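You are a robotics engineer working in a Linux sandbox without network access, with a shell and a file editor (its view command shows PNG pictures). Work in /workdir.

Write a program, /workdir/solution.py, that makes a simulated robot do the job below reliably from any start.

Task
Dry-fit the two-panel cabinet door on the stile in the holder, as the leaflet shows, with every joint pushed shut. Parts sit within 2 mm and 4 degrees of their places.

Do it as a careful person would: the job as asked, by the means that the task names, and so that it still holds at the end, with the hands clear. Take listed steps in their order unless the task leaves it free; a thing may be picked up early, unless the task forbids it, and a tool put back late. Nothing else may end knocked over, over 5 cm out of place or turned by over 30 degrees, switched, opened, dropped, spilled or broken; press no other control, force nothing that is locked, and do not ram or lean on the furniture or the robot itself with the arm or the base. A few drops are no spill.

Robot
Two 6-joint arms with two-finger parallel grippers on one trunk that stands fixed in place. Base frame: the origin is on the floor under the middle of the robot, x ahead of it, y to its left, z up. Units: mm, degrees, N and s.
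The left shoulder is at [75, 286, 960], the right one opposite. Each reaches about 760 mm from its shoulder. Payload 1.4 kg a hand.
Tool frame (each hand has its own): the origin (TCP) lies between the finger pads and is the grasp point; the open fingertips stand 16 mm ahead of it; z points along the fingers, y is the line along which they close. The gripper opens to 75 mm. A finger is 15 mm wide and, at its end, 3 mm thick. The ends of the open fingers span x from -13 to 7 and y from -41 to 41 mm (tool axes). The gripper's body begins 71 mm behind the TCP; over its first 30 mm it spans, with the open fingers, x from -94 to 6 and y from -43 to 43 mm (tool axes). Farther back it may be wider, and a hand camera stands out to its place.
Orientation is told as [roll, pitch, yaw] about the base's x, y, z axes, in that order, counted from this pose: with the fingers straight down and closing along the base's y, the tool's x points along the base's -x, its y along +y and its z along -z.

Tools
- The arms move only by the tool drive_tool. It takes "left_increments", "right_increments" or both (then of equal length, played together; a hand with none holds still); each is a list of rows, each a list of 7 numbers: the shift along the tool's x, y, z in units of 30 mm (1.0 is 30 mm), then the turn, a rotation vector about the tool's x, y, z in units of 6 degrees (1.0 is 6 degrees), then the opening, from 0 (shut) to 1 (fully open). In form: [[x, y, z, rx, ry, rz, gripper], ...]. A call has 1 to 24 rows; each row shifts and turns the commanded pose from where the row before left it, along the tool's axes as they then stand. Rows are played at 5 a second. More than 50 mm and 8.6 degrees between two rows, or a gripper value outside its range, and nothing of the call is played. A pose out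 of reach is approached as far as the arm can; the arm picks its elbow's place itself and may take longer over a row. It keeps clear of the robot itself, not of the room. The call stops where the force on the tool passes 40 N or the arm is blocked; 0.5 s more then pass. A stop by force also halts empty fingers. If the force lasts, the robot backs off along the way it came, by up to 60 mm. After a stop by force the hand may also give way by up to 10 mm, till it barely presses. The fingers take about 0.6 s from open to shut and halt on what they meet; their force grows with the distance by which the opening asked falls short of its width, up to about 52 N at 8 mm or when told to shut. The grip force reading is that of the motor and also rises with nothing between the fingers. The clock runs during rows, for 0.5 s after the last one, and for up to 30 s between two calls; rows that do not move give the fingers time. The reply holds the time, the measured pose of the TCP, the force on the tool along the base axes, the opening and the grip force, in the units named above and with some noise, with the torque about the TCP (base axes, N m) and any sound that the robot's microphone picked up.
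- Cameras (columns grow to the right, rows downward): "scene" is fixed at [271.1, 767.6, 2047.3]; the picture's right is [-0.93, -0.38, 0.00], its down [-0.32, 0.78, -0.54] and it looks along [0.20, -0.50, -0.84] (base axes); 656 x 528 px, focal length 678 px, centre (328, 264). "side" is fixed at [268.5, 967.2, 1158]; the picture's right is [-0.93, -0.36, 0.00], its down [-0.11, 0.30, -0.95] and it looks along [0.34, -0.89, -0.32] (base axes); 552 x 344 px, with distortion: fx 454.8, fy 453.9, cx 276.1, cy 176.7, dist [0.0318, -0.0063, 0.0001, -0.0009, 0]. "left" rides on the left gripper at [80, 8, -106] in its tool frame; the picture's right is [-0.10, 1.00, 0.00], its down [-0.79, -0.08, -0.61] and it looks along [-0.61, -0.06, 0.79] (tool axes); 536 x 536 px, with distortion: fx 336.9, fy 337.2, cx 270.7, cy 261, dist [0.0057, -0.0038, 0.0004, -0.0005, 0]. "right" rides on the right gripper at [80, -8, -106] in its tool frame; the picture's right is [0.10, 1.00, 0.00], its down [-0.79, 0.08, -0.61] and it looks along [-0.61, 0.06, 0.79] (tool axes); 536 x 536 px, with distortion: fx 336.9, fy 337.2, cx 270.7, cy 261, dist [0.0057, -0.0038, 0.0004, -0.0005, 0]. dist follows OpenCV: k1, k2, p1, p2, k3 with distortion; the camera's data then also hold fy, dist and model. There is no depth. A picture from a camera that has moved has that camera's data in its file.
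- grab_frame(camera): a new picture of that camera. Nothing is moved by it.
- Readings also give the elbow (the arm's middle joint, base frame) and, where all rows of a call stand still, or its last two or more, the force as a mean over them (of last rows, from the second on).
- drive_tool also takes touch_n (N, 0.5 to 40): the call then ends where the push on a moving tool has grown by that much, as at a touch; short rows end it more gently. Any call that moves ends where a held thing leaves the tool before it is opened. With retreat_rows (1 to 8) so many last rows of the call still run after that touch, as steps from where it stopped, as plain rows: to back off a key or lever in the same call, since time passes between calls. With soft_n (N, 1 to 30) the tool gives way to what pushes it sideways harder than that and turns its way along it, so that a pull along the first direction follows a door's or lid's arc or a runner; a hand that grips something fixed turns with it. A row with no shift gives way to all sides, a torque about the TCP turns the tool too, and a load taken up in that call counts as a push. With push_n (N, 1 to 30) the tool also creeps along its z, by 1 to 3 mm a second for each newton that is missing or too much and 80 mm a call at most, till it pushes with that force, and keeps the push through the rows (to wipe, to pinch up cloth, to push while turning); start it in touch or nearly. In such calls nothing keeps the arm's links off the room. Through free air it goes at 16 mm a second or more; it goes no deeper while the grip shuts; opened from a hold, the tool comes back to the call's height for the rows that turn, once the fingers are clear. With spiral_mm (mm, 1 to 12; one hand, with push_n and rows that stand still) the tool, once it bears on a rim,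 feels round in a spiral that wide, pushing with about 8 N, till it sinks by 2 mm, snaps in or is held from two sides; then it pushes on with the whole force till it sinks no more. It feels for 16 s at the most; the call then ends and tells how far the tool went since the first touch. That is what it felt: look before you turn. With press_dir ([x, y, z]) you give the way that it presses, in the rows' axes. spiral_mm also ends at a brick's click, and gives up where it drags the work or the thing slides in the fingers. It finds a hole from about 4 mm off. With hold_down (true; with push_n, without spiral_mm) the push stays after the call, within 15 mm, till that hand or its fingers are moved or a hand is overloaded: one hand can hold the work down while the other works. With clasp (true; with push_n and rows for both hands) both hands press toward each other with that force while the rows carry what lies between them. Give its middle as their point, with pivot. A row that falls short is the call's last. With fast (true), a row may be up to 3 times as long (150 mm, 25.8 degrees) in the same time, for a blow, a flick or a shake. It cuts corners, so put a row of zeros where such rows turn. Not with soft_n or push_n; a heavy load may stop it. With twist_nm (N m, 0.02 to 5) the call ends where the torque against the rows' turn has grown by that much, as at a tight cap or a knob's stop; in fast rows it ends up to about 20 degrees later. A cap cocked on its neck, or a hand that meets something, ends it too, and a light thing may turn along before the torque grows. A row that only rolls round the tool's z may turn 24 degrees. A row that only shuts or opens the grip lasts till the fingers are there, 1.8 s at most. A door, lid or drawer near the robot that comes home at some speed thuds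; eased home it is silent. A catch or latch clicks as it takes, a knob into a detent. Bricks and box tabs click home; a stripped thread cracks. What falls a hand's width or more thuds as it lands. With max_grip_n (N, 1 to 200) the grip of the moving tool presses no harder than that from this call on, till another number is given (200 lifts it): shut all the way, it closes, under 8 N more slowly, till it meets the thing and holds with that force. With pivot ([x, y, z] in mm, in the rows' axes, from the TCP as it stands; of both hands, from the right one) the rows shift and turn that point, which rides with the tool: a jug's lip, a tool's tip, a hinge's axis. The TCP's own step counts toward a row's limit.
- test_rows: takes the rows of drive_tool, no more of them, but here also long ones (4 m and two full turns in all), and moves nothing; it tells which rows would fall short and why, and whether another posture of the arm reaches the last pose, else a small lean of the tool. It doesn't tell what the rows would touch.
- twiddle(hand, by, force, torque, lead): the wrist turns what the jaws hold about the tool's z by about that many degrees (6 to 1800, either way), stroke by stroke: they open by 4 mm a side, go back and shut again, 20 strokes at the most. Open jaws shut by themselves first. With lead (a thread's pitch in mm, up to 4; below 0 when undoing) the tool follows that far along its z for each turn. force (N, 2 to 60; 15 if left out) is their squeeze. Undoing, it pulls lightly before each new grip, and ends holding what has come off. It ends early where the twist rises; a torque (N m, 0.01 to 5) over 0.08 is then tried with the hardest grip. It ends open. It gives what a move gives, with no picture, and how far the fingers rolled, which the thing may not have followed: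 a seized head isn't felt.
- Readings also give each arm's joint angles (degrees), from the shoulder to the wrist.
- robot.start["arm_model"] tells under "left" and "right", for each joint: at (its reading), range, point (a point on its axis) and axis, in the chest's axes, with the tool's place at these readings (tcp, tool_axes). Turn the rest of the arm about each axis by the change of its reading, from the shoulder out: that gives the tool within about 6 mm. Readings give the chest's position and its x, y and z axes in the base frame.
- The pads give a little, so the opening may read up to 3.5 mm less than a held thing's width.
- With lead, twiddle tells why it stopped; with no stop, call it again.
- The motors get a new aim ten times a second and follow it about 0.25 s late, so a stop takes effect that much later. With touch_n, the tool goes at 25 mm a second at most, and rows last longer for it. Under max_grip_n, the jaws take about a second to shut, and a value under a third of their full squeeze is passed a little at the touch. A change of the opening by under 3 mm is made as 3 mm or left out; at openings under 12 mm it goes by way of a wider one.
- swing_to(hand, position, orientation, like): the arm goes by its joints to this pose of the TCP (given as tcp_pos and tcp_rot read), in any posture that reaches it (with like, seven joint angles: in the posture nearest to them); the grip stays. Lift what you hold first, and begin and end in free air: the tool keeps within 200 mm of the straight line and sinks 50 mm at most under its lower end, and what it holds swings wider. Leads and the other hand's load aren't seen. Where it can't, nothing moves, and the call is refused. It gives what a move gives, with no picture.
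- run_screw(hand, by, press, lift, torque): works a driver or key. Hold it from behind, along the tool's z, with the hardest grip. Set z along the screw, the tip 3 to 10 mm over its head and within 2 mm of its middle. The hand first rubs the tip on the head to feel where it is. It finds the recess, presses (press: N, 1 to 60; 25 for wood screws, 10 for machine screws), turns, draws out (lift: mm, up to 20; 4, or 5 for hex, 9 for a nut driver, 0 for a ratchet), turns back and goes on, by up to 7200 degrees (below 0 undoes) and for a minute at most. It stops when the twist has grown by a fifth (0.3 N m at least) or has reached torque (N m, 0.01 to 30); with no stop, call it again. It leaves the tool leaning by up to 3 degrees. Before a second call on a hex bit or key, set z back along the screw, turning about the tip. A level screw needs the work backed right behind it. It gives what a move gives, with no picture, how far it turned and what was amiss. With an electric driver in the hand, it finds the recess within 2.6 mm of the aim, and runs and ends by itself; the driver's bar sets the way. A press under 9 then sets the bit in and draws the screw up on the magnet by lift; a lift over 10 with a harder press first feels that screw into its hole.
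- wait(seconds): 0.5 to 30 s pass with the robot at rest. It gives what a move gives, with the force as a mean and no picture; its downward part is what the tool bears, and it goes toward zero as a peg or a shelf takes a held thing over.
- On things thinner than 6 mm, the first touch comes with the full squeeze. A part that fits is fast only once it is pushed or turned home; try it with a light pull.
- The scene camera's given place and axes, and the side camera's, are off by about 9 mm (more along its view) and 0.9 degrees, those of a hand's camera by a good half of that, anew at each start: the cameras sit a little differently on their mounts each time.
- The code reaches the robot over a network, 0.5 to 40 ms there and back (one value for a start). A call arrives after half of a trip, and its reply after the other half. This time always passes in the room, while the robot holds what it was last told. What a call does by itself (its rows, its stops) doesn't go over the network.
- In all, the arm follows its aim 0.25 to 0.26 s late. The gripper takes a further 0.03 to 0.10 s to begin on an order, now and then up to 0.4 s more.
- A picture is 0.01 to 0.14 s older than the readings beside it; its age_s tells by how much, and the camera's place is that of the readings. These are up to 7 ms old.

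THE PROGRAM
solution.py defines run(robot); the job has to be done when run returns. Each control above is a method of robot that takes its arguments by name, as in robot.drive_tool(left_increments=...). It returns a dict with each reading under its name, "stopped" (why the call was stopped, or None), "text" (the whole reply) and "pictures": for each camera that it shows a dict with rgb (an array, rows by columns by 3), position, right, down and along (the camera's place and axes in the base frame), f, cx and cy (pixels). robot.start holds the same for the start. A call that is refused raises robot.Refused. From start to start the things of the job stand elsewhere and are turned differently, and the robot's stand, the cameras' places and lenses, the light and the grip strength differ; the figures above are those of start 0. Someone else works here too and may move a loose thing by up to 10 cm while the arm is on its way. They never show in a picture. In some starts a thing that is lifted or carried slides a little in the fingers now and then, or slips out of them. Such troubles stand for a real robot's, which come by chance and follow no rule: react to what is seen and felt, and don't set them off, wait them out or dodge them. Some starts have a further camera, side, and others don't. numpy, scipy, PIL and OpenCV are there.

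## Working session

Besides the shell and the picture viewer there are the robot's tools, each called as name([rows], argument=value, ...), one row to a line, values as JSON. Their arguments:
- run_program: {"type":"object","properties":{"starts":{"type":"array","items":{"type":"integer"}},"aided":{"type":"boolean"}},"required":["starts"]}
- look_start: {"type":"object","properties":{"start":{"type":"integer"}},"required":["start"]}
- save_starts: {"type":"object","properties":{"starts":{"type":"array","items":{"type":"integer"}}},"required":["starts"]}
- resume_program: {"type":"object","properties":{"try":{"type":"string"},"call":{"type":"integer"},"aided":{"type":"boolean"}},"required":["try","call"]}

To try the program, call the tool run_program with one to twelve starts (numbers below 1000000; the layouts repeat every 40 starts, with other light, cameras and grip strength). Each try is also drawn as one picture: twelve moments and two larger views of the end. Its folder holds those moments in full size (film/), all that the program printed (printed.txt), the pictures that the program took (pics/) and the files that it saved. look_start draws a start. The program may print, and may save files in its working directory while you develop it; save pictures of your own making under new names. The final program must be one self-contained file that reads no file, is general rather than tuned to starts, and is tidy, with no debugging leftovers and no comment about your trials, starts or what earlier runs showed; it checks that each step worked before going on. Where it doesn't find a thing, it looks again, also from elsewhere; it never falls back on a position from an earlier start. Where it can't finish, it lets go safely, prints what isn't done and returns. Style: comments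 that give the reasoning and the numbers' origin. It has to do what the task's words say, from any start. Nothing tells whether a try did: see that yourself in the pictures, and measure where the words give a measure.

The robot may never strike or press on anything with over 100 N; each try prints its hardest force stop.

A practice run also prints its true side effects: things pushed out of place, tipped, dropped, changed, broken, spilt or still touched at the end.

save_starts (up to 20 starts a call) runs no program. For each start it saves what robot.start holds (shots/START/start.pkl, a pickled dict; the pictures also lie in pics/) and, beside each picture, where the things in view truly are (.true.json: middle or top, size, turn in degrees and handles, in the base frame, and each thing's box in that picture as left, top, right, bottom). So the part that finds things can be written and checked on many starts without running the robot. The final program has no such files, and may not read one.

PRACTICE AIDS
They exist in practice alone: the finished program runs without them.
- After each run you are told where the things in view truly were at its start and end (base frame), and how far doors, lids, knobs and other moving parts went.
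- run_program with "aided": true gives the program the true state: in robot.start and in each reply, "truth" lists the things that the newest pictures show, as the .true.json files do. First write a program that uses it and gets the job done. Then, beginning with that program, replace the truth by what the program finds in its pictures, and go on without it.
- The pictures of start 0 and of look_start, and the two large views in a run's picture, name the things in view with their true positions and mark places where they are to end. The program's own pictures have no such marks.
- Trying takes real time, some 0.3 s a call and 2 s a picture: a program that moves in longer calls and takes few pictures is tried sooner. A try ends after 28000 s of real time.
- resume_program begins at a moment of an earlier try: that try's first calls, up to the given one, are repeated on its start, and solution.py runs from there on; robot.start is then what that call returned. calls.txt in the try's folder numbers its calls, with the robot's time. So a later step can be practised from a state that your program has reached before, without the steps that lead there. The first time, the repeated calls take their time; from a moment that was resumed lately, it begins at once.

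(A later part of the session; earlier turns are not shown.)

```bash
cd /workdir && for d in runs/04[1-9]*; do grep -v "] look\|still\|] show" $d/trace.txt | sed 's/  */ /g; s/\[ /[/g; s/ \]/]/g' | grep -B1 -A4 "] joggle" | grep "seated\|joggle\|pinched\|raised\|SETBACK" | cut -c1-150 | sed "s|^|${d#runs/} |"; done | head -120
```

```text
047_start120 [946] seated left panel [0. 0.1 3.6 0. -0.4 4.4] [0.1 0.]
047_start120 [946] joggle left 1.5 [-37.2 0. 62.4 0. 110. -0.] {'lean': 30, 'slant': 0, 'spare': 35.0, 'cost': 1.44}
047_start120 [960] pinched 12.2
047_start120 [961] raised [2.3 -3.6 3.1 0.3 -0.1 -1.4] [([647.0, -142.0, 861.0], -90.0, 180), ([646.0, 22.0, 861.0], -90.0, 1), ([743.0, -301.0, 753.0], -132.0, 0)
047_start120 [968] seated left panel [0.1 0.6 3.1 0.1 -0.3 1.8] [-0. -0.1]
047_start130 [789] seated left panel [0.5 3.2 3.1 0.2 -3.4 7.2] [0. -0.1]
047_start130 [789] joggle left 0.6 [15.6 0. 70. 0. 140. 0.] {'lean': 10, 'slant': 0, 'spare': 25.0, 'cost': 0.16000000000000003}
047_start130 [803] pinched 6.3
047_start130 [804] raised [0.2 -4.2 1.5 1.1 -0.3 -1.1] [([596.0, 172.0, 868.0], -90.0, 2), ([709.0, -222.0, 818.0], -120.0, 6), ([691.0, -209.0, 753.0], -120.0, 0)
047_start137 [621] seated right panel [-0.2 -0.7 7. -0.3 0.3 2.2] [-0.6 -0.5]
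047_start137 [621] joggle right 1.0 [37.2 0. 62.4 147.4 0. -103.2] {'lean': 20, 'slant': 0, 'spare': 30.0, 'cost': 0.6400000000000001}
047_start137 [633] pinched 12.9
047_start137 [634] raised [5.7 2. -2. 0.2 0.7 1.4] [([647.0, 173.0, 861.0], -90.0, 0), ([647.0, 9.0, 862.0], -89.0, 1), ([735.0, -197.0, 753.0], -124.0, 0)]
047_start137 [641] seated right panel [0.1 -0.4 1.4 0.1 0.6 1.4] [-0.3 -0.5]
047_start143 [1002] seated upper stile [0.3 -0.4 1.4 0.2 -0.6 10.] [4. 4.1 3.9]
047_start143 [1002] joggle left 0.4 [-72.1 0. -15. 90. 0. 155.9] {'lean': 0, 'slant': 0, 'spare': 20, 'cost': 0.0}
047_start143 [1012] pinched 19.9
047_start143 [1013] raised [2.7 0.1 1.6 0. 0.2 -0.] [([545.0, -57.0, 959.0], -90.0, 177), ([547.0, -60.0, 774.0], -90.0, 0)]
047_start143 [1020] seated upper stile [-0.2 -0.5 1.1 -0.2 0. 1.] [0. 0.1 0.1]
047_start156 [740] seated left panel [-0.1 -0. 2.5 -0.1 -0.4 4.1] [-0. -0.]
047_start156 [740] joggle left 0.2 [-35.3 0. 66.5 0. 120. -0.] {'lean': 10, 'slant': 0, 'spare': 25.0, 'cost': 0.16000000000000003}
047_start156 [755] pinched 6.3
047_start156 [756] raised [0.8 -5.5 2.4 1.3 -0.3 -2.] [([593.0, -192.0, 861.0], 90.0, 177), ([593.0, -28.0, 867.0], -90.0, 3), ([732.0, -291.0, 753.0], -129.0, 0)]
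047_start156 [763] seated left panel [0.1 0.3 0.8 0.1 -0.2 1.] [-1. -1.4]
047_start158 [1364] seated upper stile [-0.2 0.8 15.6 -0.4 0.1 1.9] [6.9 6.1 5.9]
047_start158 [1364] joggle left 1.0 [-72.1 0. -15. 90. 0. 155.9] {'lean': 20, 'slant': 0, 'spare': 30.0, 'cost': 0.6400000000000001}
047_start158 [1368] SETBACK the stile is not where it should be
047_start158 [1380] seated upper stile [-0.1 -0.3 1.5 -0.1 0.7 -0.] [1.7 0.5 0.9]
049_start166 [606] seated left panel [0.2 0.2 2. 0.2 -0.2 4.7] [-0. -0.]
049_start166 [606] joggle left 1.1 [-4.4 0. 72.2 177.3 -0. 31.3] {'lean': 20, 'slant': 0, 'spare': 30.0, 'cost': 0.6400000000000001}
049_start166 [621] pinched 10.2
049_start166 [622] raised [1.6 9.7 -2.1 -1.8 0.6 -0.6] [([636.0, 173.0, 861.0], -90.0, 9), ([699.0, -277.0, 818.0], -122.0, 0), ([677.0, -260.0, 753.0], -122.0, 0)
049_start167 [1124] seated upper stile [0.3 1.6 6.8 0.2 -0.3 -0.] [0.7 -0. 0.1]
049_start167 [1124] joggle right 0.8 [72.1 -0. -15. -0. -60. 0.] {'lean': 10, 'slant': 0, 'spare': 25.0, 'cost': 0.16000000000000003}
049_start167 [1134] pinched 21.8
049_start167 [1135] raised [5.3 6.2 2. -1.4 0.6 2.1] [([591.0, 40.0, 954.0], -90.0, 176), ([597.0, 40.0, 774.0], 90.0, 0)]
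049_start167 [1142] seated upper stile [0.1 -0.2 0.6 0.1 -0.2 1.1] [-0.2 -0.2 -0.2]
049_start171 [944] seated upper stile [-0.4 -0.6 11.5 -0.6 0.1 0.5] [-0.1 -0.3 -0.1]
049_start171 [944] joggle left 0.9 [-3.6 0. -21.5 0. 15. 0.] {'lean': 20, 'slant': 0, 'spare': 30.0, 'cost': 0.6400000000000001}
049_start171 [958] pinched 25.7
049_start171 [959] raised [2.2 8.1 -0.9 -1.6 0.4 0.3] [([590.0, 90.0, 955.0], -90.0, 174), ([597.0, 90.0, 774.0], -90.0, 0)]
049_start171 [966] seated upper stile [-0.3 -0.1 11.1 -0.4 -0.8 0.5] [-0.1 -0.1 -0.]
049_start171 [966] joggle left 1.0 [-3.6 0. -21.5 0. 15. 0.] {'lean': 20, 'slant': 0, 'spare': 30.0, 'cost': 0.6400000000000001}
049_start171 [975] pinched 24.7
049_start171 [976] raised [-0.9 9.3 6. -2.4 -0.5 -0.2] [([591.0, 91.0, 956.0], -91.0, 173), ([597.0, 90.0, 774.0], -90.0, 0)]
049_start171 [983] seated upper stile [0. -0.6 1.3 0. -1. 0.7] [0. -0.2 0.]
049_start188 [616] seated left panel [-0.4 -0.3 9.3 -0.5 -0.7 4.6] [-0. -0.1]
049_start188 [616] joggle left 0.1 [-37.2 0. 62.4 0. 110. -0.] {'lean': 0, 'slant': 0, 'spare': 20, 'cost': 0.0}
049_start188 [628] pinched 5.8
049_start188 [629] raised [2.8 -0.5 2.2 -0. 0.1 -0.2] [([547.0, -142.0, 861.0], -90.0, 0), ([546.0, 24.0, 872.0], -90.0, 0)]
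049_start188 [636] seated left panel [-0.1 0.9 3. -0.1 -1.1 1.9] [-0. -0.3]
049_start188 [662] seated left panel [-2.3 -0.4 8.9 -2.5 -0.1 0.8] [0.3 -0.1]
049_start188 [662] joggle left 0.0 [-37.2 0. 62.4 0. 110. -0.] {'lean': 0, 'slant': 0, 'spare': 20, 'cost': 0.0}
049_start188 [675] pinched 5.9
049_start188 [676] raised [0.9 -0.4 2.5 0.1 0.2 0.] [([547.0, -142.0, 861.0], -90.0, 0), ([546.0, 24.0, 871.0], -90.0, 0)]
049_start188 [683] seated left panel [-0.3 -0.1 6.7 -0.4 -1.3 3.] [-0.3 -0.2]
049_start188 [710] seated left panel [-1.5 -0.1 8.7 -1.8 -0.1 0.3] [0.1 -0.3]
049_start188 [710] joggle left 0.0 [-37.2 0. 62.4 0. 110. -0.] {'lean': 0, 'slant': 0, 'spare': 20, 'cost': 0.0}
049_start188 [720] pinched 5.8
049_start188 [721] raised [1. -0.1 0.9 0. 0.4 0.] [([547.0, -142.0, 861.0], -90.0, 0), ([546.0, 25.0, 879.0], -90.0, 1)]
049_start188 [728] seated left panel [0.2 0.3 0.9 0.2 -0.4 4.5] [0.2 -0.4]
049_start188 [728] joggle left 0.1 [12.7 0. 66.5 0. 120. 0.] {'lean': 0, 'slant': 0, 'spare': 20, 'cost': 0.0}
049_start188 [745] pinched 5.8
049_start188 [746] raised [2.4 -0.8 2. 0.1 -0.1 -0.] [([547.0, -142.0, 861.0], -90.0, 0), ([546.0, 24.0, 870.0], -90.0, 1)]
049_start188 [753] seated left panel [1. 0.9 1.6 0.7 -1. 9.4] [0.8 0.2]
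```

```bash
cd /workdir && ./trc 188 | awk -F'[][]' '$2>=553 && $2<=822' | grep -v "still\|] above\|] look\|] show" | cut -c1-200 | head -130
```

```text
[553] seated right panel [0. 0. 1.3 0. -0.4 1.2] [0.1 0.]
[553] true 1.335222811063474 [([547.0, -142.0, 861.0], -90.0, 0)]
[553] ===== left panel
[558] plan 1.1 right [37.2 0. 34.4 147.4 0. -103.2] {'lean': 0, 'slant': 0, 'spare': 20, 'cost': 0.0} (np.float64(3.0), 133)
[566] clamped 5.2 [2.7 0. 1.5 -0. -0.2 -0.]
[568] lifted True [652. -438.4 858.2] [-0.7 -0.7 0.] [-0.1 0.1 1.] [([673.0, -418.0, 856.0], -134.0, 6)]
[568] plan 1.1 right [36.4 -0.1 30.4 -146.5 0.4 104.3] None (np.float64(3.0), 133)
[573] line 7 [-0.8 1.6 14.3 0.7 1.7 12.]
[580] line 4 [-0.3 -0.9 4.6 -0.3 -0.9 5.5]
[586] line 4 [-0.3 0.7 -0.1 -0.4 0.7 -0.5]
[586] cant [-0.7 -0.5 0. -0.9 -0.6 0.]
[590] dab 0 [5.2 3.6 7.7] [6.1 0.6 4.2]
[596] dab 0 [4.9 2.7 7.6] [3.6 -0.4 2.6]
[600] dab 0 [1.6 1.2 0.8] [-1.1 0. -0.3]
[603] dab 0 [2.3 -0.3 -0.2] [-4.2 -0.5 -2.8]
[605] entered [0.9 0.3 131.4 0.9 0.2 131.2] [-4.2 -0.5 -2.8] [0.3 0.1]
[608] entered [0.7 -0. 119.2 0.7 -0. 119.8] [3.7 0. -1.] [1.4 1.8]
[608] sunk in 3.0 14 119.77115592267094 [4.8 -2.4 1.7 0.4 0.3 0.2]
[611] stood up 0 11.0 [-0.8 -0.8 0.1 0.2 0.1 -0.1] 28.501715959791056
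[614] followed [-50.4 10.1 30.6 17.9 -13.2 -26.1 -22.4 -29.5 -38.2 -38.9 -36.7 -40.7 -43.9 -46.9 -52.8 -58.1 -64.5] [-0.3 -0. 9.2 -0.3 -0.1 5.2]
[616] seated left panel [-0.4 -0.3 9.3 -0.5 -0.7 4.6] [-0. -0.1]
[616] joggle left 0.1 [-37.2 0. 62.4 0. 110. -0.] {'lean': 0, 'slant': 0, 'spare': 20, 'cost': 0.0}
[628] pinched 5.8
[629] raised [2.8 -0.5 2.2 -0. 0.1 -0.2] [([547.0, -142.0, 861.0], -90.0, 0), ([546.0, 24.0, 872.0], -90.0, 0)]
[631] let down [-6.5 -0.1 -0.3 0.1 -0.6 0.3] [([547.0, -142.0, 861.0], -90.0, 0), ([547.0, 23.0, 868.0], -90.0, 1)]
[636] seated left panel [-0.1 0.9 3. -0.1 -1.1 1.9] [-0. -0.3]
[651] press right 0 3 give 7.0 pitch 90 sunk 2.1 [-0.4 -0. 8.5 -0.6 -0.1 0.7] [0.1 1.8 1.9] [-0.7 -0.7]
[655] press right 0 5 give 7.0 pitch 90 sunk 0.0 [-0.4 -0. 9.1 -0.6 -0.1 2.2] [0.5 0.5 0.9] [-0.8 -1.]
[659] press right 0 8 give 6.9 pitch 90 sunk 0.2 [-0.4 -0. 8.6 -0.7 -0.1 0.3] [0.5 1.8 2.1] [-1.2 -1.4]
[662] seated left panel [-2.3 -0.4 8.9 -2.5 -0.1 0.8] [0.3 -0.1]
[662] joggle left 0.0 [-37.2 0. 62.4 0. 110. -0.] {'lean': 0, 'slant': 0, 'spare': 20, 'cost': 0.0}
[675] pinched 5.9
[676] raised [0.9 -0.4 2.5 0.1 0.2 0.] [([547.0, -142.0, 861.0], -90.0, 0), ([546.0, 24.0, 871.0], -90.0, 0)]
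[678] let down [-9.2 -0. 0.2 0.3 -1.1 0.8] [([547.0, -142.0, 861.0], -90.0, 0), ([547.0, 22.0, 867.0], -90.0, 2)]
[683] seated left panel [-0.3 -0.1 6.7 -0.4 -1.3 3.] [-0.3 -0.2]
[699] press right 0 3 give 7.1 pitch 90 sunk 1.6 [-0.4 -0. 8.8 -0.7 -0.1 0.9] [1.6 2. 3.] [-0.4 -0.5]
[703] press right 0 5 give 7.0 pitch 90 sunk 0.0 [-0.4 -0. 8.6 -0.7 -0.1 0.7] [2.5 1.9 3.5] [-0.4 -0.5]
[707] press right 0 8 give 7.0 pitch 90 sunk 0.1 [-0.4 -0. 8.5 -0.7 -0.1 0.5] [5. 2.4 4.1] [0. -0.2]
[710] seated left panel [-1.5 -0.1 8.7 -1.8 -0.1 0.3] [0.1 -0.3]
[710] joggle left 0.0 [-37.2 0. 62.4 0. 110. -0.] {'lean': 0, 'slant': 0, 'spare': 20, 'cost': 0.0}
[720] pinched 5.8
[721] raised [1. -0.1 0.9 0. 0.4 0.] [([547.0, -142.0, 861.0], -90.0, 0), ([546.0, 25.0, 879.0], -90.0, 1)]
[723] let down [-2.6 0.7 -0.1 -0.2 -0.2 0.3] [([547.0, -142.0, 861.0], -90.0, 0), ([547.0, 22.0, 869.0], -90.0, 1)]
[728] seated left panel [0.2 0.3 0.9 0.2 -0.4 4.5] [0.2 -0.4]
[728] joggle left 0.1 [12.7 0. 66.5 0. 120. 0.] {'lean': 0, 'slant': 0, 'spare': 20, 'cost': 0.0}
[745] pinched 5.8
[746] raised [2.4 -0.8 2. 0.1 -0.1 -0.] [([547.0, -142.0, 861.0], -90.0, 0), ([546.0, 24.0, 870.0], -90.0, 1)]
[748] let down [-7.9 0.4 -2.7 -0.2 -1. 0.7] [([547.0, -142.0, 861.0], -90.0, 0), ([548.0, 20.0, 869.0], -90.0, 1)]
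[753] seated left panel [1. 0.9 1.6 0.7 -1. 9.4] [0.8 0.2]
[753] true 9.443943775264728 [([548.0, 25.0, 865.0], -90.0, 4)]
[753] PRINT setback: the left panel has not gone into its seat
[753] SETBACK the left panel has not gone into its seat
[760] ===== left panel
[761] plan 1.6 left [-60.7 0. 62.4 147.4 -0. 103.2] {'lean': 0, 'slant': 0, 'spare': 20, 'cost': 0.0} (np.float64(-0.0), 50)
[775] PRINT setback: the jaws did not close on the panel
[775] SETBACK the jaws did not close on the panel
[779] drive_tool ['heard: thud']
[780] ===== left panel
[781] plan 2.0 left [-60.7 0. -25.6 147.4 0. 103.2] {'lean': 10, 'slant': 0, 'spare': 25.0, 'cost': 0.16000000000000003} (np.float64(-0.0), 133)
[796] PRINT setback: the jaws did not close on the panel
[796] SETBACK the jaws did not close on the panel
[802] ===== left panel
[803] plan 5.7 left [-60.7 0. -53.6 0. 110. 0.] {'lean': 40, 'slant': 0, 'spare': 40.0, 'cost': 2.5600000000000005} (np.float64(-0.0), 133)
[817] PRINT setback: the jaws did not close on the panel
[817] SETBACK the jaws did not close on the panel
[822] ===== left panel
```

```bash
cd /workdir && cat src/l_job.py src/h_plan.py; ./trc 188 | awk -F'[][]' '$2>=753 && $2<=782' | cut -c1-260
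```

```text
# ---------------------------------------------------------------------------
# The job
# ---------------------------------------------------------------------------

ATTEMPTS = 10                           # at one seat


def take_stock(cell):
    """What was taken for the holder counts as that only once a hand's camera has seen it."""
    if not (cell.left.sightings or cell.right.sightings):
        cell.missing = kit()
        find_holder(cell)
    survey(cell)


def choose(cell, seat):
    """The loose part that is to go into the seat."""
    parts = [body for body in cell.bodies if body.shape is seat.kind.shape and body not in cell.door]
    if not parts:
        raise Setback(f"there is nothing to make the {seat.name} of")
    if seat.kind is STILE_KIND:
        # A stile on or behind the holder must go first: later it could not be got at.
        return max(parts, key=lambda part: apply(part.T, STILE.vertices)[:, 0].max()
                   - 3 * body_gap(apply(part.T, STILE_KIND.balls), STILE_KIND.radii, [cell.holder],
                                  bench=False))
    # The hand's camera trails below it, so the parts nearest to the robot are in its way.
    started = [part for part in parts if part.jammed or seat.flip(part) is not None]
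    return min(started or parts, key=lambda part: min(pick_cost(cell, part), 9) + part.T[0, 3] / 200)


def fill(cell, seat):
    """Goes on from whatever state the work is in, until the seat holds its part."""
    for count in range(8):
        part = cell.left.held or cell.right.held
        if not part:
            survey(cell)
            part = choose(cell, seat)
            if (flip := seat.flip(part)) is not None:
                return cell.seat(seat, part, flip)
        elif not part.examined:
            check_grip(cell, cell.hand_with(part))
        awkward = 0 if cell.hand_with(part) else pick_cost(cell, part)
        with contextlib.suppress(NoWay):
            if part.shape is PANEL and part.carrier and awkward > 0.3 + 0.2 * count:
                bring_round(cell, part.carrier)
                continue
            if part.shape is STILE and not part.jammed and awkward > max(5 - cell.setbacks, 2) + count:
                draw_near(cell, part)
                continue
        for _ in range(3):              # the places for a hand-over are drawn at random
            if np.isfinite((plan := Plan(cell, part, seat)).cost):
                break
        else:
            if cell.hand_with(part):
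                put_down(cell, cell.hand_with(part))
            raise Setback(f"no grasp gets the {part.name} into its seat")
        say('plan %.1f' % plan.cost, plan.arm.name, log6(plan.grasp.T), plan.approach and vars(plan.approach), plan.way and (-plan.way.lean * plan.way.toward[0], plan.way.hold))
        if not cell.hand_with(part):
            take(cell, plan, part)
        elif plan.way:
            return fit_part(cell, plan, part)
        else:
            hand_over(cell, plan, part)
    raise Setback(f"the {part.name} keeps changing hands")


def regain(cell):
    """After a setback: notes what has slipped out, and gets the hands clear of what they are at."""
    for arm in cell.arms:
        arm.failures += 1
        if arm.slipped():
            cell.lose(arm.held)
            arm.held = None
        elif arm.held:
            arm.held.examined = False
    for arm in sorted(cell.arms, key=lambda arm: bool(arm.held)):
        with contextlib.suppress(Setback):
            arm.relax()
            if cell.gaps(arm, arm.q) < 8 and (arm.held or arm.width > 2):
                arm.jaws(0 if arm.held else max(arm.opening, arm.width + 12))
            for _ in range(4):
                if cell.gaps(arm, arm.q) < 8:
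                    arm.move(shift(z=25) @ arm.tool() if arm.held else arm.tool() @ shift(z=-25))
    for arm in cell.arms:
        with contextlib.suppress(Setback):
            if not arm.held:
                cell.park(arm)


def persist(cell, step, attempts=ATTEMPTS):
    for cell.setbacks in range(attempts):
        try:
            return step()
        except Setback as setback:
            print(f"setback: {setback}")
            say('SETBACK', setback)
            regain(cell)
            if cell.setbacks == attempts - 1:
                raise


def complete(cell, seat):
    say('=====', seat.name)
    if seat in cell.open_seats():
        fill(cell, seat)
    # What stays just a little proud is pushed home by the parts above.
    if drive_home(cell, seat) > 4 and not seat.joints:
        give_up_on(cell, seat, seat.part)


def finish(cell):
    """If the upper stile is at its height over the lower one, all joints between them are shut."""
    top = cell.seats[-1]
    complete(cell, top)
    if inspect(cell, top).max() > 1.5 * SHUT:
        raise Setback("the joints do not shut")


def run(robot):
    cell = Cell(robot)
    try:
        for arm in cell.arms:
            arm.anchor()
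        persist(cell, functools.partial(take_stock, cell), 4)
        for seat in cell.seats:
            persist(cell, functools.partial(complete, cell, seat))
        persist(cell, functools.partial(finish, cell))
        print("The door is together.")
    except Setback:
        print("not done:", ", ".join(seat.name for seat in cell.open_seats()) or "the last joints")
    for arm in cell.arms:
        with contextlib.suppress(Setback):
            if arm.held:
                persist(cell, functools.partial(put_down, cell, arm), 3)
    try:
        persist(cell, functools.partial(put_back, cell), 4)
    except Setback:
        print("not done: the panels' stand is not back in its place")
    for arm in cell.arms:
        with contextlib.suppress(Setback):
            cell.park(arm)


# ---------------------------------------------------------------------------
# Planning: which hand grips a part how, and whether it has to change hands on its way
# ---------------------------------------------------------------------------

HANDOVER = 1.0                          # costs are counted in hand-overs


def cramp(gap, leeway, fine=False):
    """What it costs to work close to things, or close to the arm's limits."""
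    return np.where((gap > 0.5) & (leeway > 1), 0.7 * np.clip(1 - gap / 8, 0, 1)
                    + (1.8 if fine else 0.6) * np.clip(1 - leeway / 35, 0, 1) ** 2, np.inf)


def strain(arm, poses, opening, things):
    """What it costs the arm to take up each of a few poses in turn, for a stack of such choices."""
    q, leeway = arm.solve(poses)
    leeway, gap = leeway.min(0), np.zeros(leeway.shape[1:])
    gap[leeway > 1] = body_gap(arm.balls(q[:, leeway > 1], opening), ARM_RADII, things).min(0)
    return cramp(gap, leeway)


class Approach:
    """How a hand comes to a part, with the jaws `spare` mm wider than that.

    Where it does not reach otherwise it leans toward the robot, or is turned about the vertical
    by a `slant`; the part is then brought into line by being gripped and lifted.
    """

    def __init__(self, lean=0, slant=0, spare=20):
        self.lean, self.slant, self.spare = lean, slant, spare
        self.cost = (lean / 25) ** 2 + abs(slant) / 8 + (slant / 20) ** 2 + max(20 - spare, 0) / 10

    def opening(self, width):
        return np.minimum(width + self.spare, OPEN)

    def pose(self, arm, place, grasp):
        """Where the jaws shut on a part at a place; a tip that would dig into the bench is raised."""
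        T = place @ grasp.T
        across = unit(T[..., :3, 1] * (1, 1, 0))
        outward = np.sign((across * (T[..., :3, 3] - (60, 300 * arm.side, 0))).sum(-1, keepdims=True))
        T = tipped(tipped(T, np.cross(across * outward, Z), self.lean), Z, self.slant)
        lowest = tip_height(T) - np.abs(T[..., 2, 1]) * (self.opening(grasp.width) / 2 + 3.2)
        return shift(z=np.maximum(TABLE + 1.5 - lowest, 0) * bool(self.lean)) @ T


def tip_height(T):
    """Of the lower corner of a fingertip, midway between the jaws."""
    return apply(T, np.array([(-6, 0, 16), (5, 0, 16)]))[..., 2].min(-1)


IN_LINE = [Approach()]
LEANING = [Approach(lean, 0, 20 + lean / 2) for lean in (10, 20, 30, 40, 47)]
SKEWED = [Approach(lean, slant, spare + abs(slant) / 2) for lean, spare in ((7, 10), (13, 11), (13, 16), (30, 35))
          for slant in (0, -8, 8, -16, 16, -25, 25)]


def pick_options(cell, arm, part, lift=None, grasps=None):
    """The cost of each grasp for taking the part from where it rests, and the approach it needs."""
    grasps, top = grasps or part.kind.grasps, apply(part.T, part.shape.vertices)[:, 2].max()
    best, approaches = np.full(len(grasps.T), np.inf), np.full(len(grasps.T), None)
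    others = LEANING if part.jammed or part in cell.door else (LEANING + SKEWED) * (part.kind is STILE_KIND)
    lift = lift or max(part.kind.lift, part.jammed)
    for approach in IN_LINE + others:
        if approach.cost > best.min() + 2:
            continue
        T = approach.pose(arm, part.T, grasps)
        q, leeway = arm.solve(np.array([T, T @ shift(z=-grasps.approach / 2),
                                        T @ shift(z=-grasps.approach), shift(z=lift) @ T]))
        leeway, cost = leeway.min(0), grasps.cost + approach.cost
        overlap = top - tip_height(T) - np.abs(T[:, 2, 1]) * grasps.width / 2       # of the upper pad
        i = np.flatnonzero((leeway > 1) & (cost < best) & (overlap > 4))
        balls = arm.balls(q[:3, i], approach.opening(grasps.width[i]))
        cost = cost[i] + cramp(body_gap(balls, ARM_RADII, cell.obstacles()).min(0), leeway[i])
        approaches[i[cost < best[i]]] = approach
        best[i] = np.minimum(best[i], cost)
    return best, approaches


def pick_cost(cell, part):
    return min(pick_options(cell, arm, part)[0].min() for arm in cell.arms)


class Fitting:
    """One way to put a part into its seat: turned by a flip, and leaning to the robot or from it."""

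    def __init__(self, seat, flip, lean, hold):
        self.seat, self.flip, self.lean, self.hold = seat, flip, abs(lean), hold
        self.toward = X if lean < 0 else -X     # where it leans
        self.tilt = max(self.lean, seat.wedge)  # as it arrives

    def tool(self, grasp, height, tilt, beyond=0.0):
        """The tool's pose with the part above its seat, tilted about its foot.

        The foot is the edge that is then lowest; it is `beyond` mm off its side of the seat.
        """
        seat, half = self.seat, self.seat.kind.shape.half
        # Deep in its seat, the part takes the rails along.
        T = seat.upright if seat.rails and height < seat.entry - 8 else seat.T
        axis, up = T[:3, 0] * np.sign(T[1, 0]) * self.toward[0], upward(T)[:3, 2]
        away = np.cross(up, axis)
        T = pose(EYE, up * height + away * beyond) @ T
        return tipped(T @ self.flip @ grasp, axis, tilt, T[:3, 3] - up * half[2] - away * half[1])


def seat_options(cell, arm, part, seat, grasps):
    """The cost of each grasp for fitting the part, and the way that it would be fitted."""
    best, ways = np.full(len(grasps.T), np.inf), np.full(len(grasps.T), None)
    things = cell.obstacles(part)
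    # Let go with a finger under its middle, a stile on its tenons tips, and one end jumps off.
    seesaw = (len(seat.joints) > 1) * (grasps.width > 30) * ramp(np.abs(apply(grasps.T, PINCH)[:, 0]), 58, 40)
    for (lean, hold, extra), flip in itertools.product(seat.ways, part.kind.flips):
        way = Fitting(seat, flip, lean, hold)
        cost = grasps.cost + extra + seesaw
        i = np.flatnonzero(cost < best)
        G = grasps.T[i]
        last = way.tool(G, hold, way.lean)
        back = grasps.back[i] * (part.shape is not PANEL)       # a panel drops out of the way
        q, leeway = arm.solve(np.array([last, last @ shift(z=-back), way.tool(G, seat.entry - 2, way.lean),
                                        way.tool(G, seat.entry + 10, way.tilt)]))
        leeway = leeway.min(0) - 3
        i, q, leeway = i[leeway > 1], q[:, leeway > 1], leeway[leeway > 1]
        gap = body_gap(arm.balls(q, grasps.width[i] + 6), ARM_RADII, things).min(0)
        cost = cost[i] + cramp(gap, leeway, True) + bool(seat.joints) * arm.give(q[0]) / 25
        ways[i[cost < best[i]]] = way
        best[i] = np.minimum(best[i], cost)
    return best, ways


class Meetings:
    """Random poses of a part in the air over the bench, where both hands may reach it."""

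    def __init__(self, cell, part):
        self.cell, self.part, count = cell, part, 700
        x = max(cell.holder.T[0, 3] - 150, 390)
        self.T = pose(Rotation.random(count, random_state=cell.rng).as_matrix(),
                      cell.rng.uniform((x - 30, -70, 860), (x + 40, 70, 1080), (count, 3)))

    def reached(self, arm, grasps):
        return arm.solve(self.T @ grasps.T[:, None])[1] > 20

    def costs(self, giver, given, taken):
        """For every pair of a grasp of the giver and one of the other hand."""
        chances = self.reached(giver, given) @ self.reached(giver.other, taken).T.astype(float)
        cost = np.full(chances.shape, np.inf)
        holding = hand_centres(given.T, given.width + 6)
        taking = hand_centres(taken.T, taken.width + 14)
        for i, row in enumerate(chances):
            j = np.flatnonzero(row > 1)
            gap = ball_gap(holding[i], HAND_BALLS[:, 3], taking[j], HAND_BALLS[:, 3])
            cost[i, j] = np.where(gap > 4, HANDOVER + 1 / row[j] + np.clip(1 - gap / 16, 0, 1),
                                  np.inf)
        return cost

    def best(self, giver, given, taken):
        """The part's pose at which one pair of grasps has the most room, or None."""
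        taker, kind, things = giver.other, self.part.kind, self.cell.obstacles(self.part)
        (a, a_leeway), (b, b_leeway) = (
            arm.solve(self.T @ G.T @ shift(z=np.linspace(0, -G.approach, 3))[:, None])
            for arm, G in ((giver, given), (taker, taken)))
        leeway = np.minimum(a_leeway, b_leeway).min(0)
        i = np.flatnonzero(leeway > 8)
        a, b = giver.balls(a[:, i], given.width + 8), taker.balls(b[:, i], taken.width + 14)
        part, arms = apply(self.T[i], kind.balls), slice(len(HAND_BALLS), None)
        room = np.minimum.reduce([
            body_gap(a, ARM_RADII, things).min(0), body_gap(b, ARM_RADII, things).min(0),
            body_gap(part, kind.radii, things),
            *(ball_gap(p[0][:, arms], ARM_RADII[arms], q[0], ARM_RADII) for p, q in ((a, b), (b, a))),
            *(ball_gap(p[0][:, arms], ARM_RADII[arms], part, kind.radii) for p in (a, b))])
        hands = np.minimum(ball_gap(a[0], ARM_RADII, b, ARM_RADII),
                           ball_gap(a, ARM_RADII, b[0], ARM_RADII)).min(0)
        cost = self.T[i, 2, 3] / 200 - np.minimum(room, 45) / 30 - np.minimum(leeway[i], 50) / 50
        cost[(room < 18) | (hands < 2)] = np.inf
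        return self.T[i[cost.argmin()]] if np.isfinite(cost).any() else None


def cheapest(cost, count):
    index = np.argsort(cost)[:count]
    return index[np.isfinite(cost[index])]


class Plan:
    """The cheapest chain of grasps from where a part is into its seat; only its start is kept.

    `arm` has the part by `grasp`, or takes it so after an `approach`. It then fits it in the `way`
    given, or else passes it on at the pose `meeting` to the other hand's grasp `taken`.
    """

    def __init__(self, cell, part, seat):
        self.part, grasps, self.cost = part, part.kind.grasps[:], np.inf
        # What has failed is not just repeated: each setback makes the choice more random.
        grasps.cost = grasps.cost + cell.rng.uniform(0, 0.2 * min(cell.setbacks, 6), len(grasps.cost))
        self.way = self.meeting = None
        ends = {arm: seat_options(cell, arm, part, seat, grasps) for arm in cell.arms}
        holder = cell.hand_with(part)
        if holder:
            held = Grasps(holder.grasp[None], np.array([holder.width]),
                          np.array([0.5 * max(holder.failures - 1, 0)]), part.kind.way_out(holder.grasp[None]))
            starts = {holder: (held, np.zeros(1), [None])}
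        else:
            starts = {arm: (grasps, *pick_options(cell, arm, part)) for arm in cell.arms}
        for arm, (first, cost, approaches) in starts.items():
            end, ways = seat_options(cell, arm, part, seat, first) if holder else ends[arm]
            i = np.argmin(cost + end)
            if cost[i] + end[i] < self.cost:
                self.cost, self.way = cost[i] + end[i], ways[i]
                self.arm, self.grasp, self.approach = arm, first[i], approaches[i]
        meetings = Meetings(cell, part)
        for twice, (arm, (first, cost, approaches)) in itertools.product((0, 1), starts.items()):
            end = ends[arm if twice else arm.other][0]
            if cost.min() + end.min() + (1 + twice) * HANDOVER >= self.cost:
                continue
            i, k = cheapest(cost, 12 if twice else 36), cheapest(end, 16 if twice else 48)
            if twice:
                j = np.arange(len(grasps.T))
                back = meetings.costs(arm, grasps[k], grasps).T + end[k]
            else:
                j, back = k, end[k, None]
            there = cost[i, None] + meetings.costs(arm, first[i], grasps[j]) + grasps.cost[j]
            for _ in range(25):
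                total = there + back.min(1)
                a, b = np.unravel_index(total.argmin(), total.shape)
                c = back[b].argmin()
                if total[a, b] >= self.cost:
                    break
                if twice and meetings.best(arm.other, grasps[j[b]], grasps[k[c]]) is None:
                    back[b, c] = np.inf
                elif (meeting := meetings.best(arm, first[i[a]], grasps[j[b]])) is None:
                    there[a, b] = np.inf
                else:
                    self.cost, self.way, self.meeting = total[a, b], None, meeting
                    self.arm, self.grasp, self.approach = arm, first[i[a]], approaches[i[a]]
                    self.taken = grasps[j[b]]
[753] look L167 ['left', 'right'] True sup 0.76/340 | panel 0.70/59 [0.1 0. 2.5 -0.3 -3.7 -0.] | stile 0.74/292 [-0. 0.1 0.1 -0.3 -0. 0.] | rail 0.71/116 [-0.2 -0.1 0. 0.5 0. -0.5] | rail 0.83/106 [0.1 0.3 0. -0.1 0. -0.4] | rail 0.25/2 [0.
[753] seated left panel [1. 0.9 1.6 0.7 -1. 9.4] [0.8 0.2]
[753] true 9.443943775264728 [([548.0, 25.0, 865.0], -90.0, 4)]
[753] PRINT setback: the left panel has not gone into its seat
[753] SETBACK the left panel has not gone into its seat
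[760] ===== left panel
[761] show L168
[761] plan 1.6 left [-60.7 0. 62.4 147.4 -0. 103.2] {'lean': 0, 'slant': 0, 'spare': 20, 'cost': 0.0} (np.float64(-0.0), 50)
[765] look L169 ['left'] True sup 0.59/464 | panel 0.70/81 [0.5 -2.4 0. -0. 0. -0.6] cam 1.1/0.2 1.4s
[769] look L170 ['left'] True sup 0.55/432 | panel 0.69/84 [-0.1 0.3 -0. -0. 0. 0.1] cam 1.0/0.2 1.0s
[775] PRINT setback: the jaws did not close on the panel
[775] SETBACK the jaws did not close on the panel
[779] drive_tool ['heard: thud']
[780] ===== left panel
[781] show L171
[781] plan 2.0 left [-60.7 0. -25.6 147.4 0. 103.2] {'lean': 10, 'slant': 0, 'spare': 25.0, 'cost': 0.16000000000000003} (np.float64(-0.0), 133)
```

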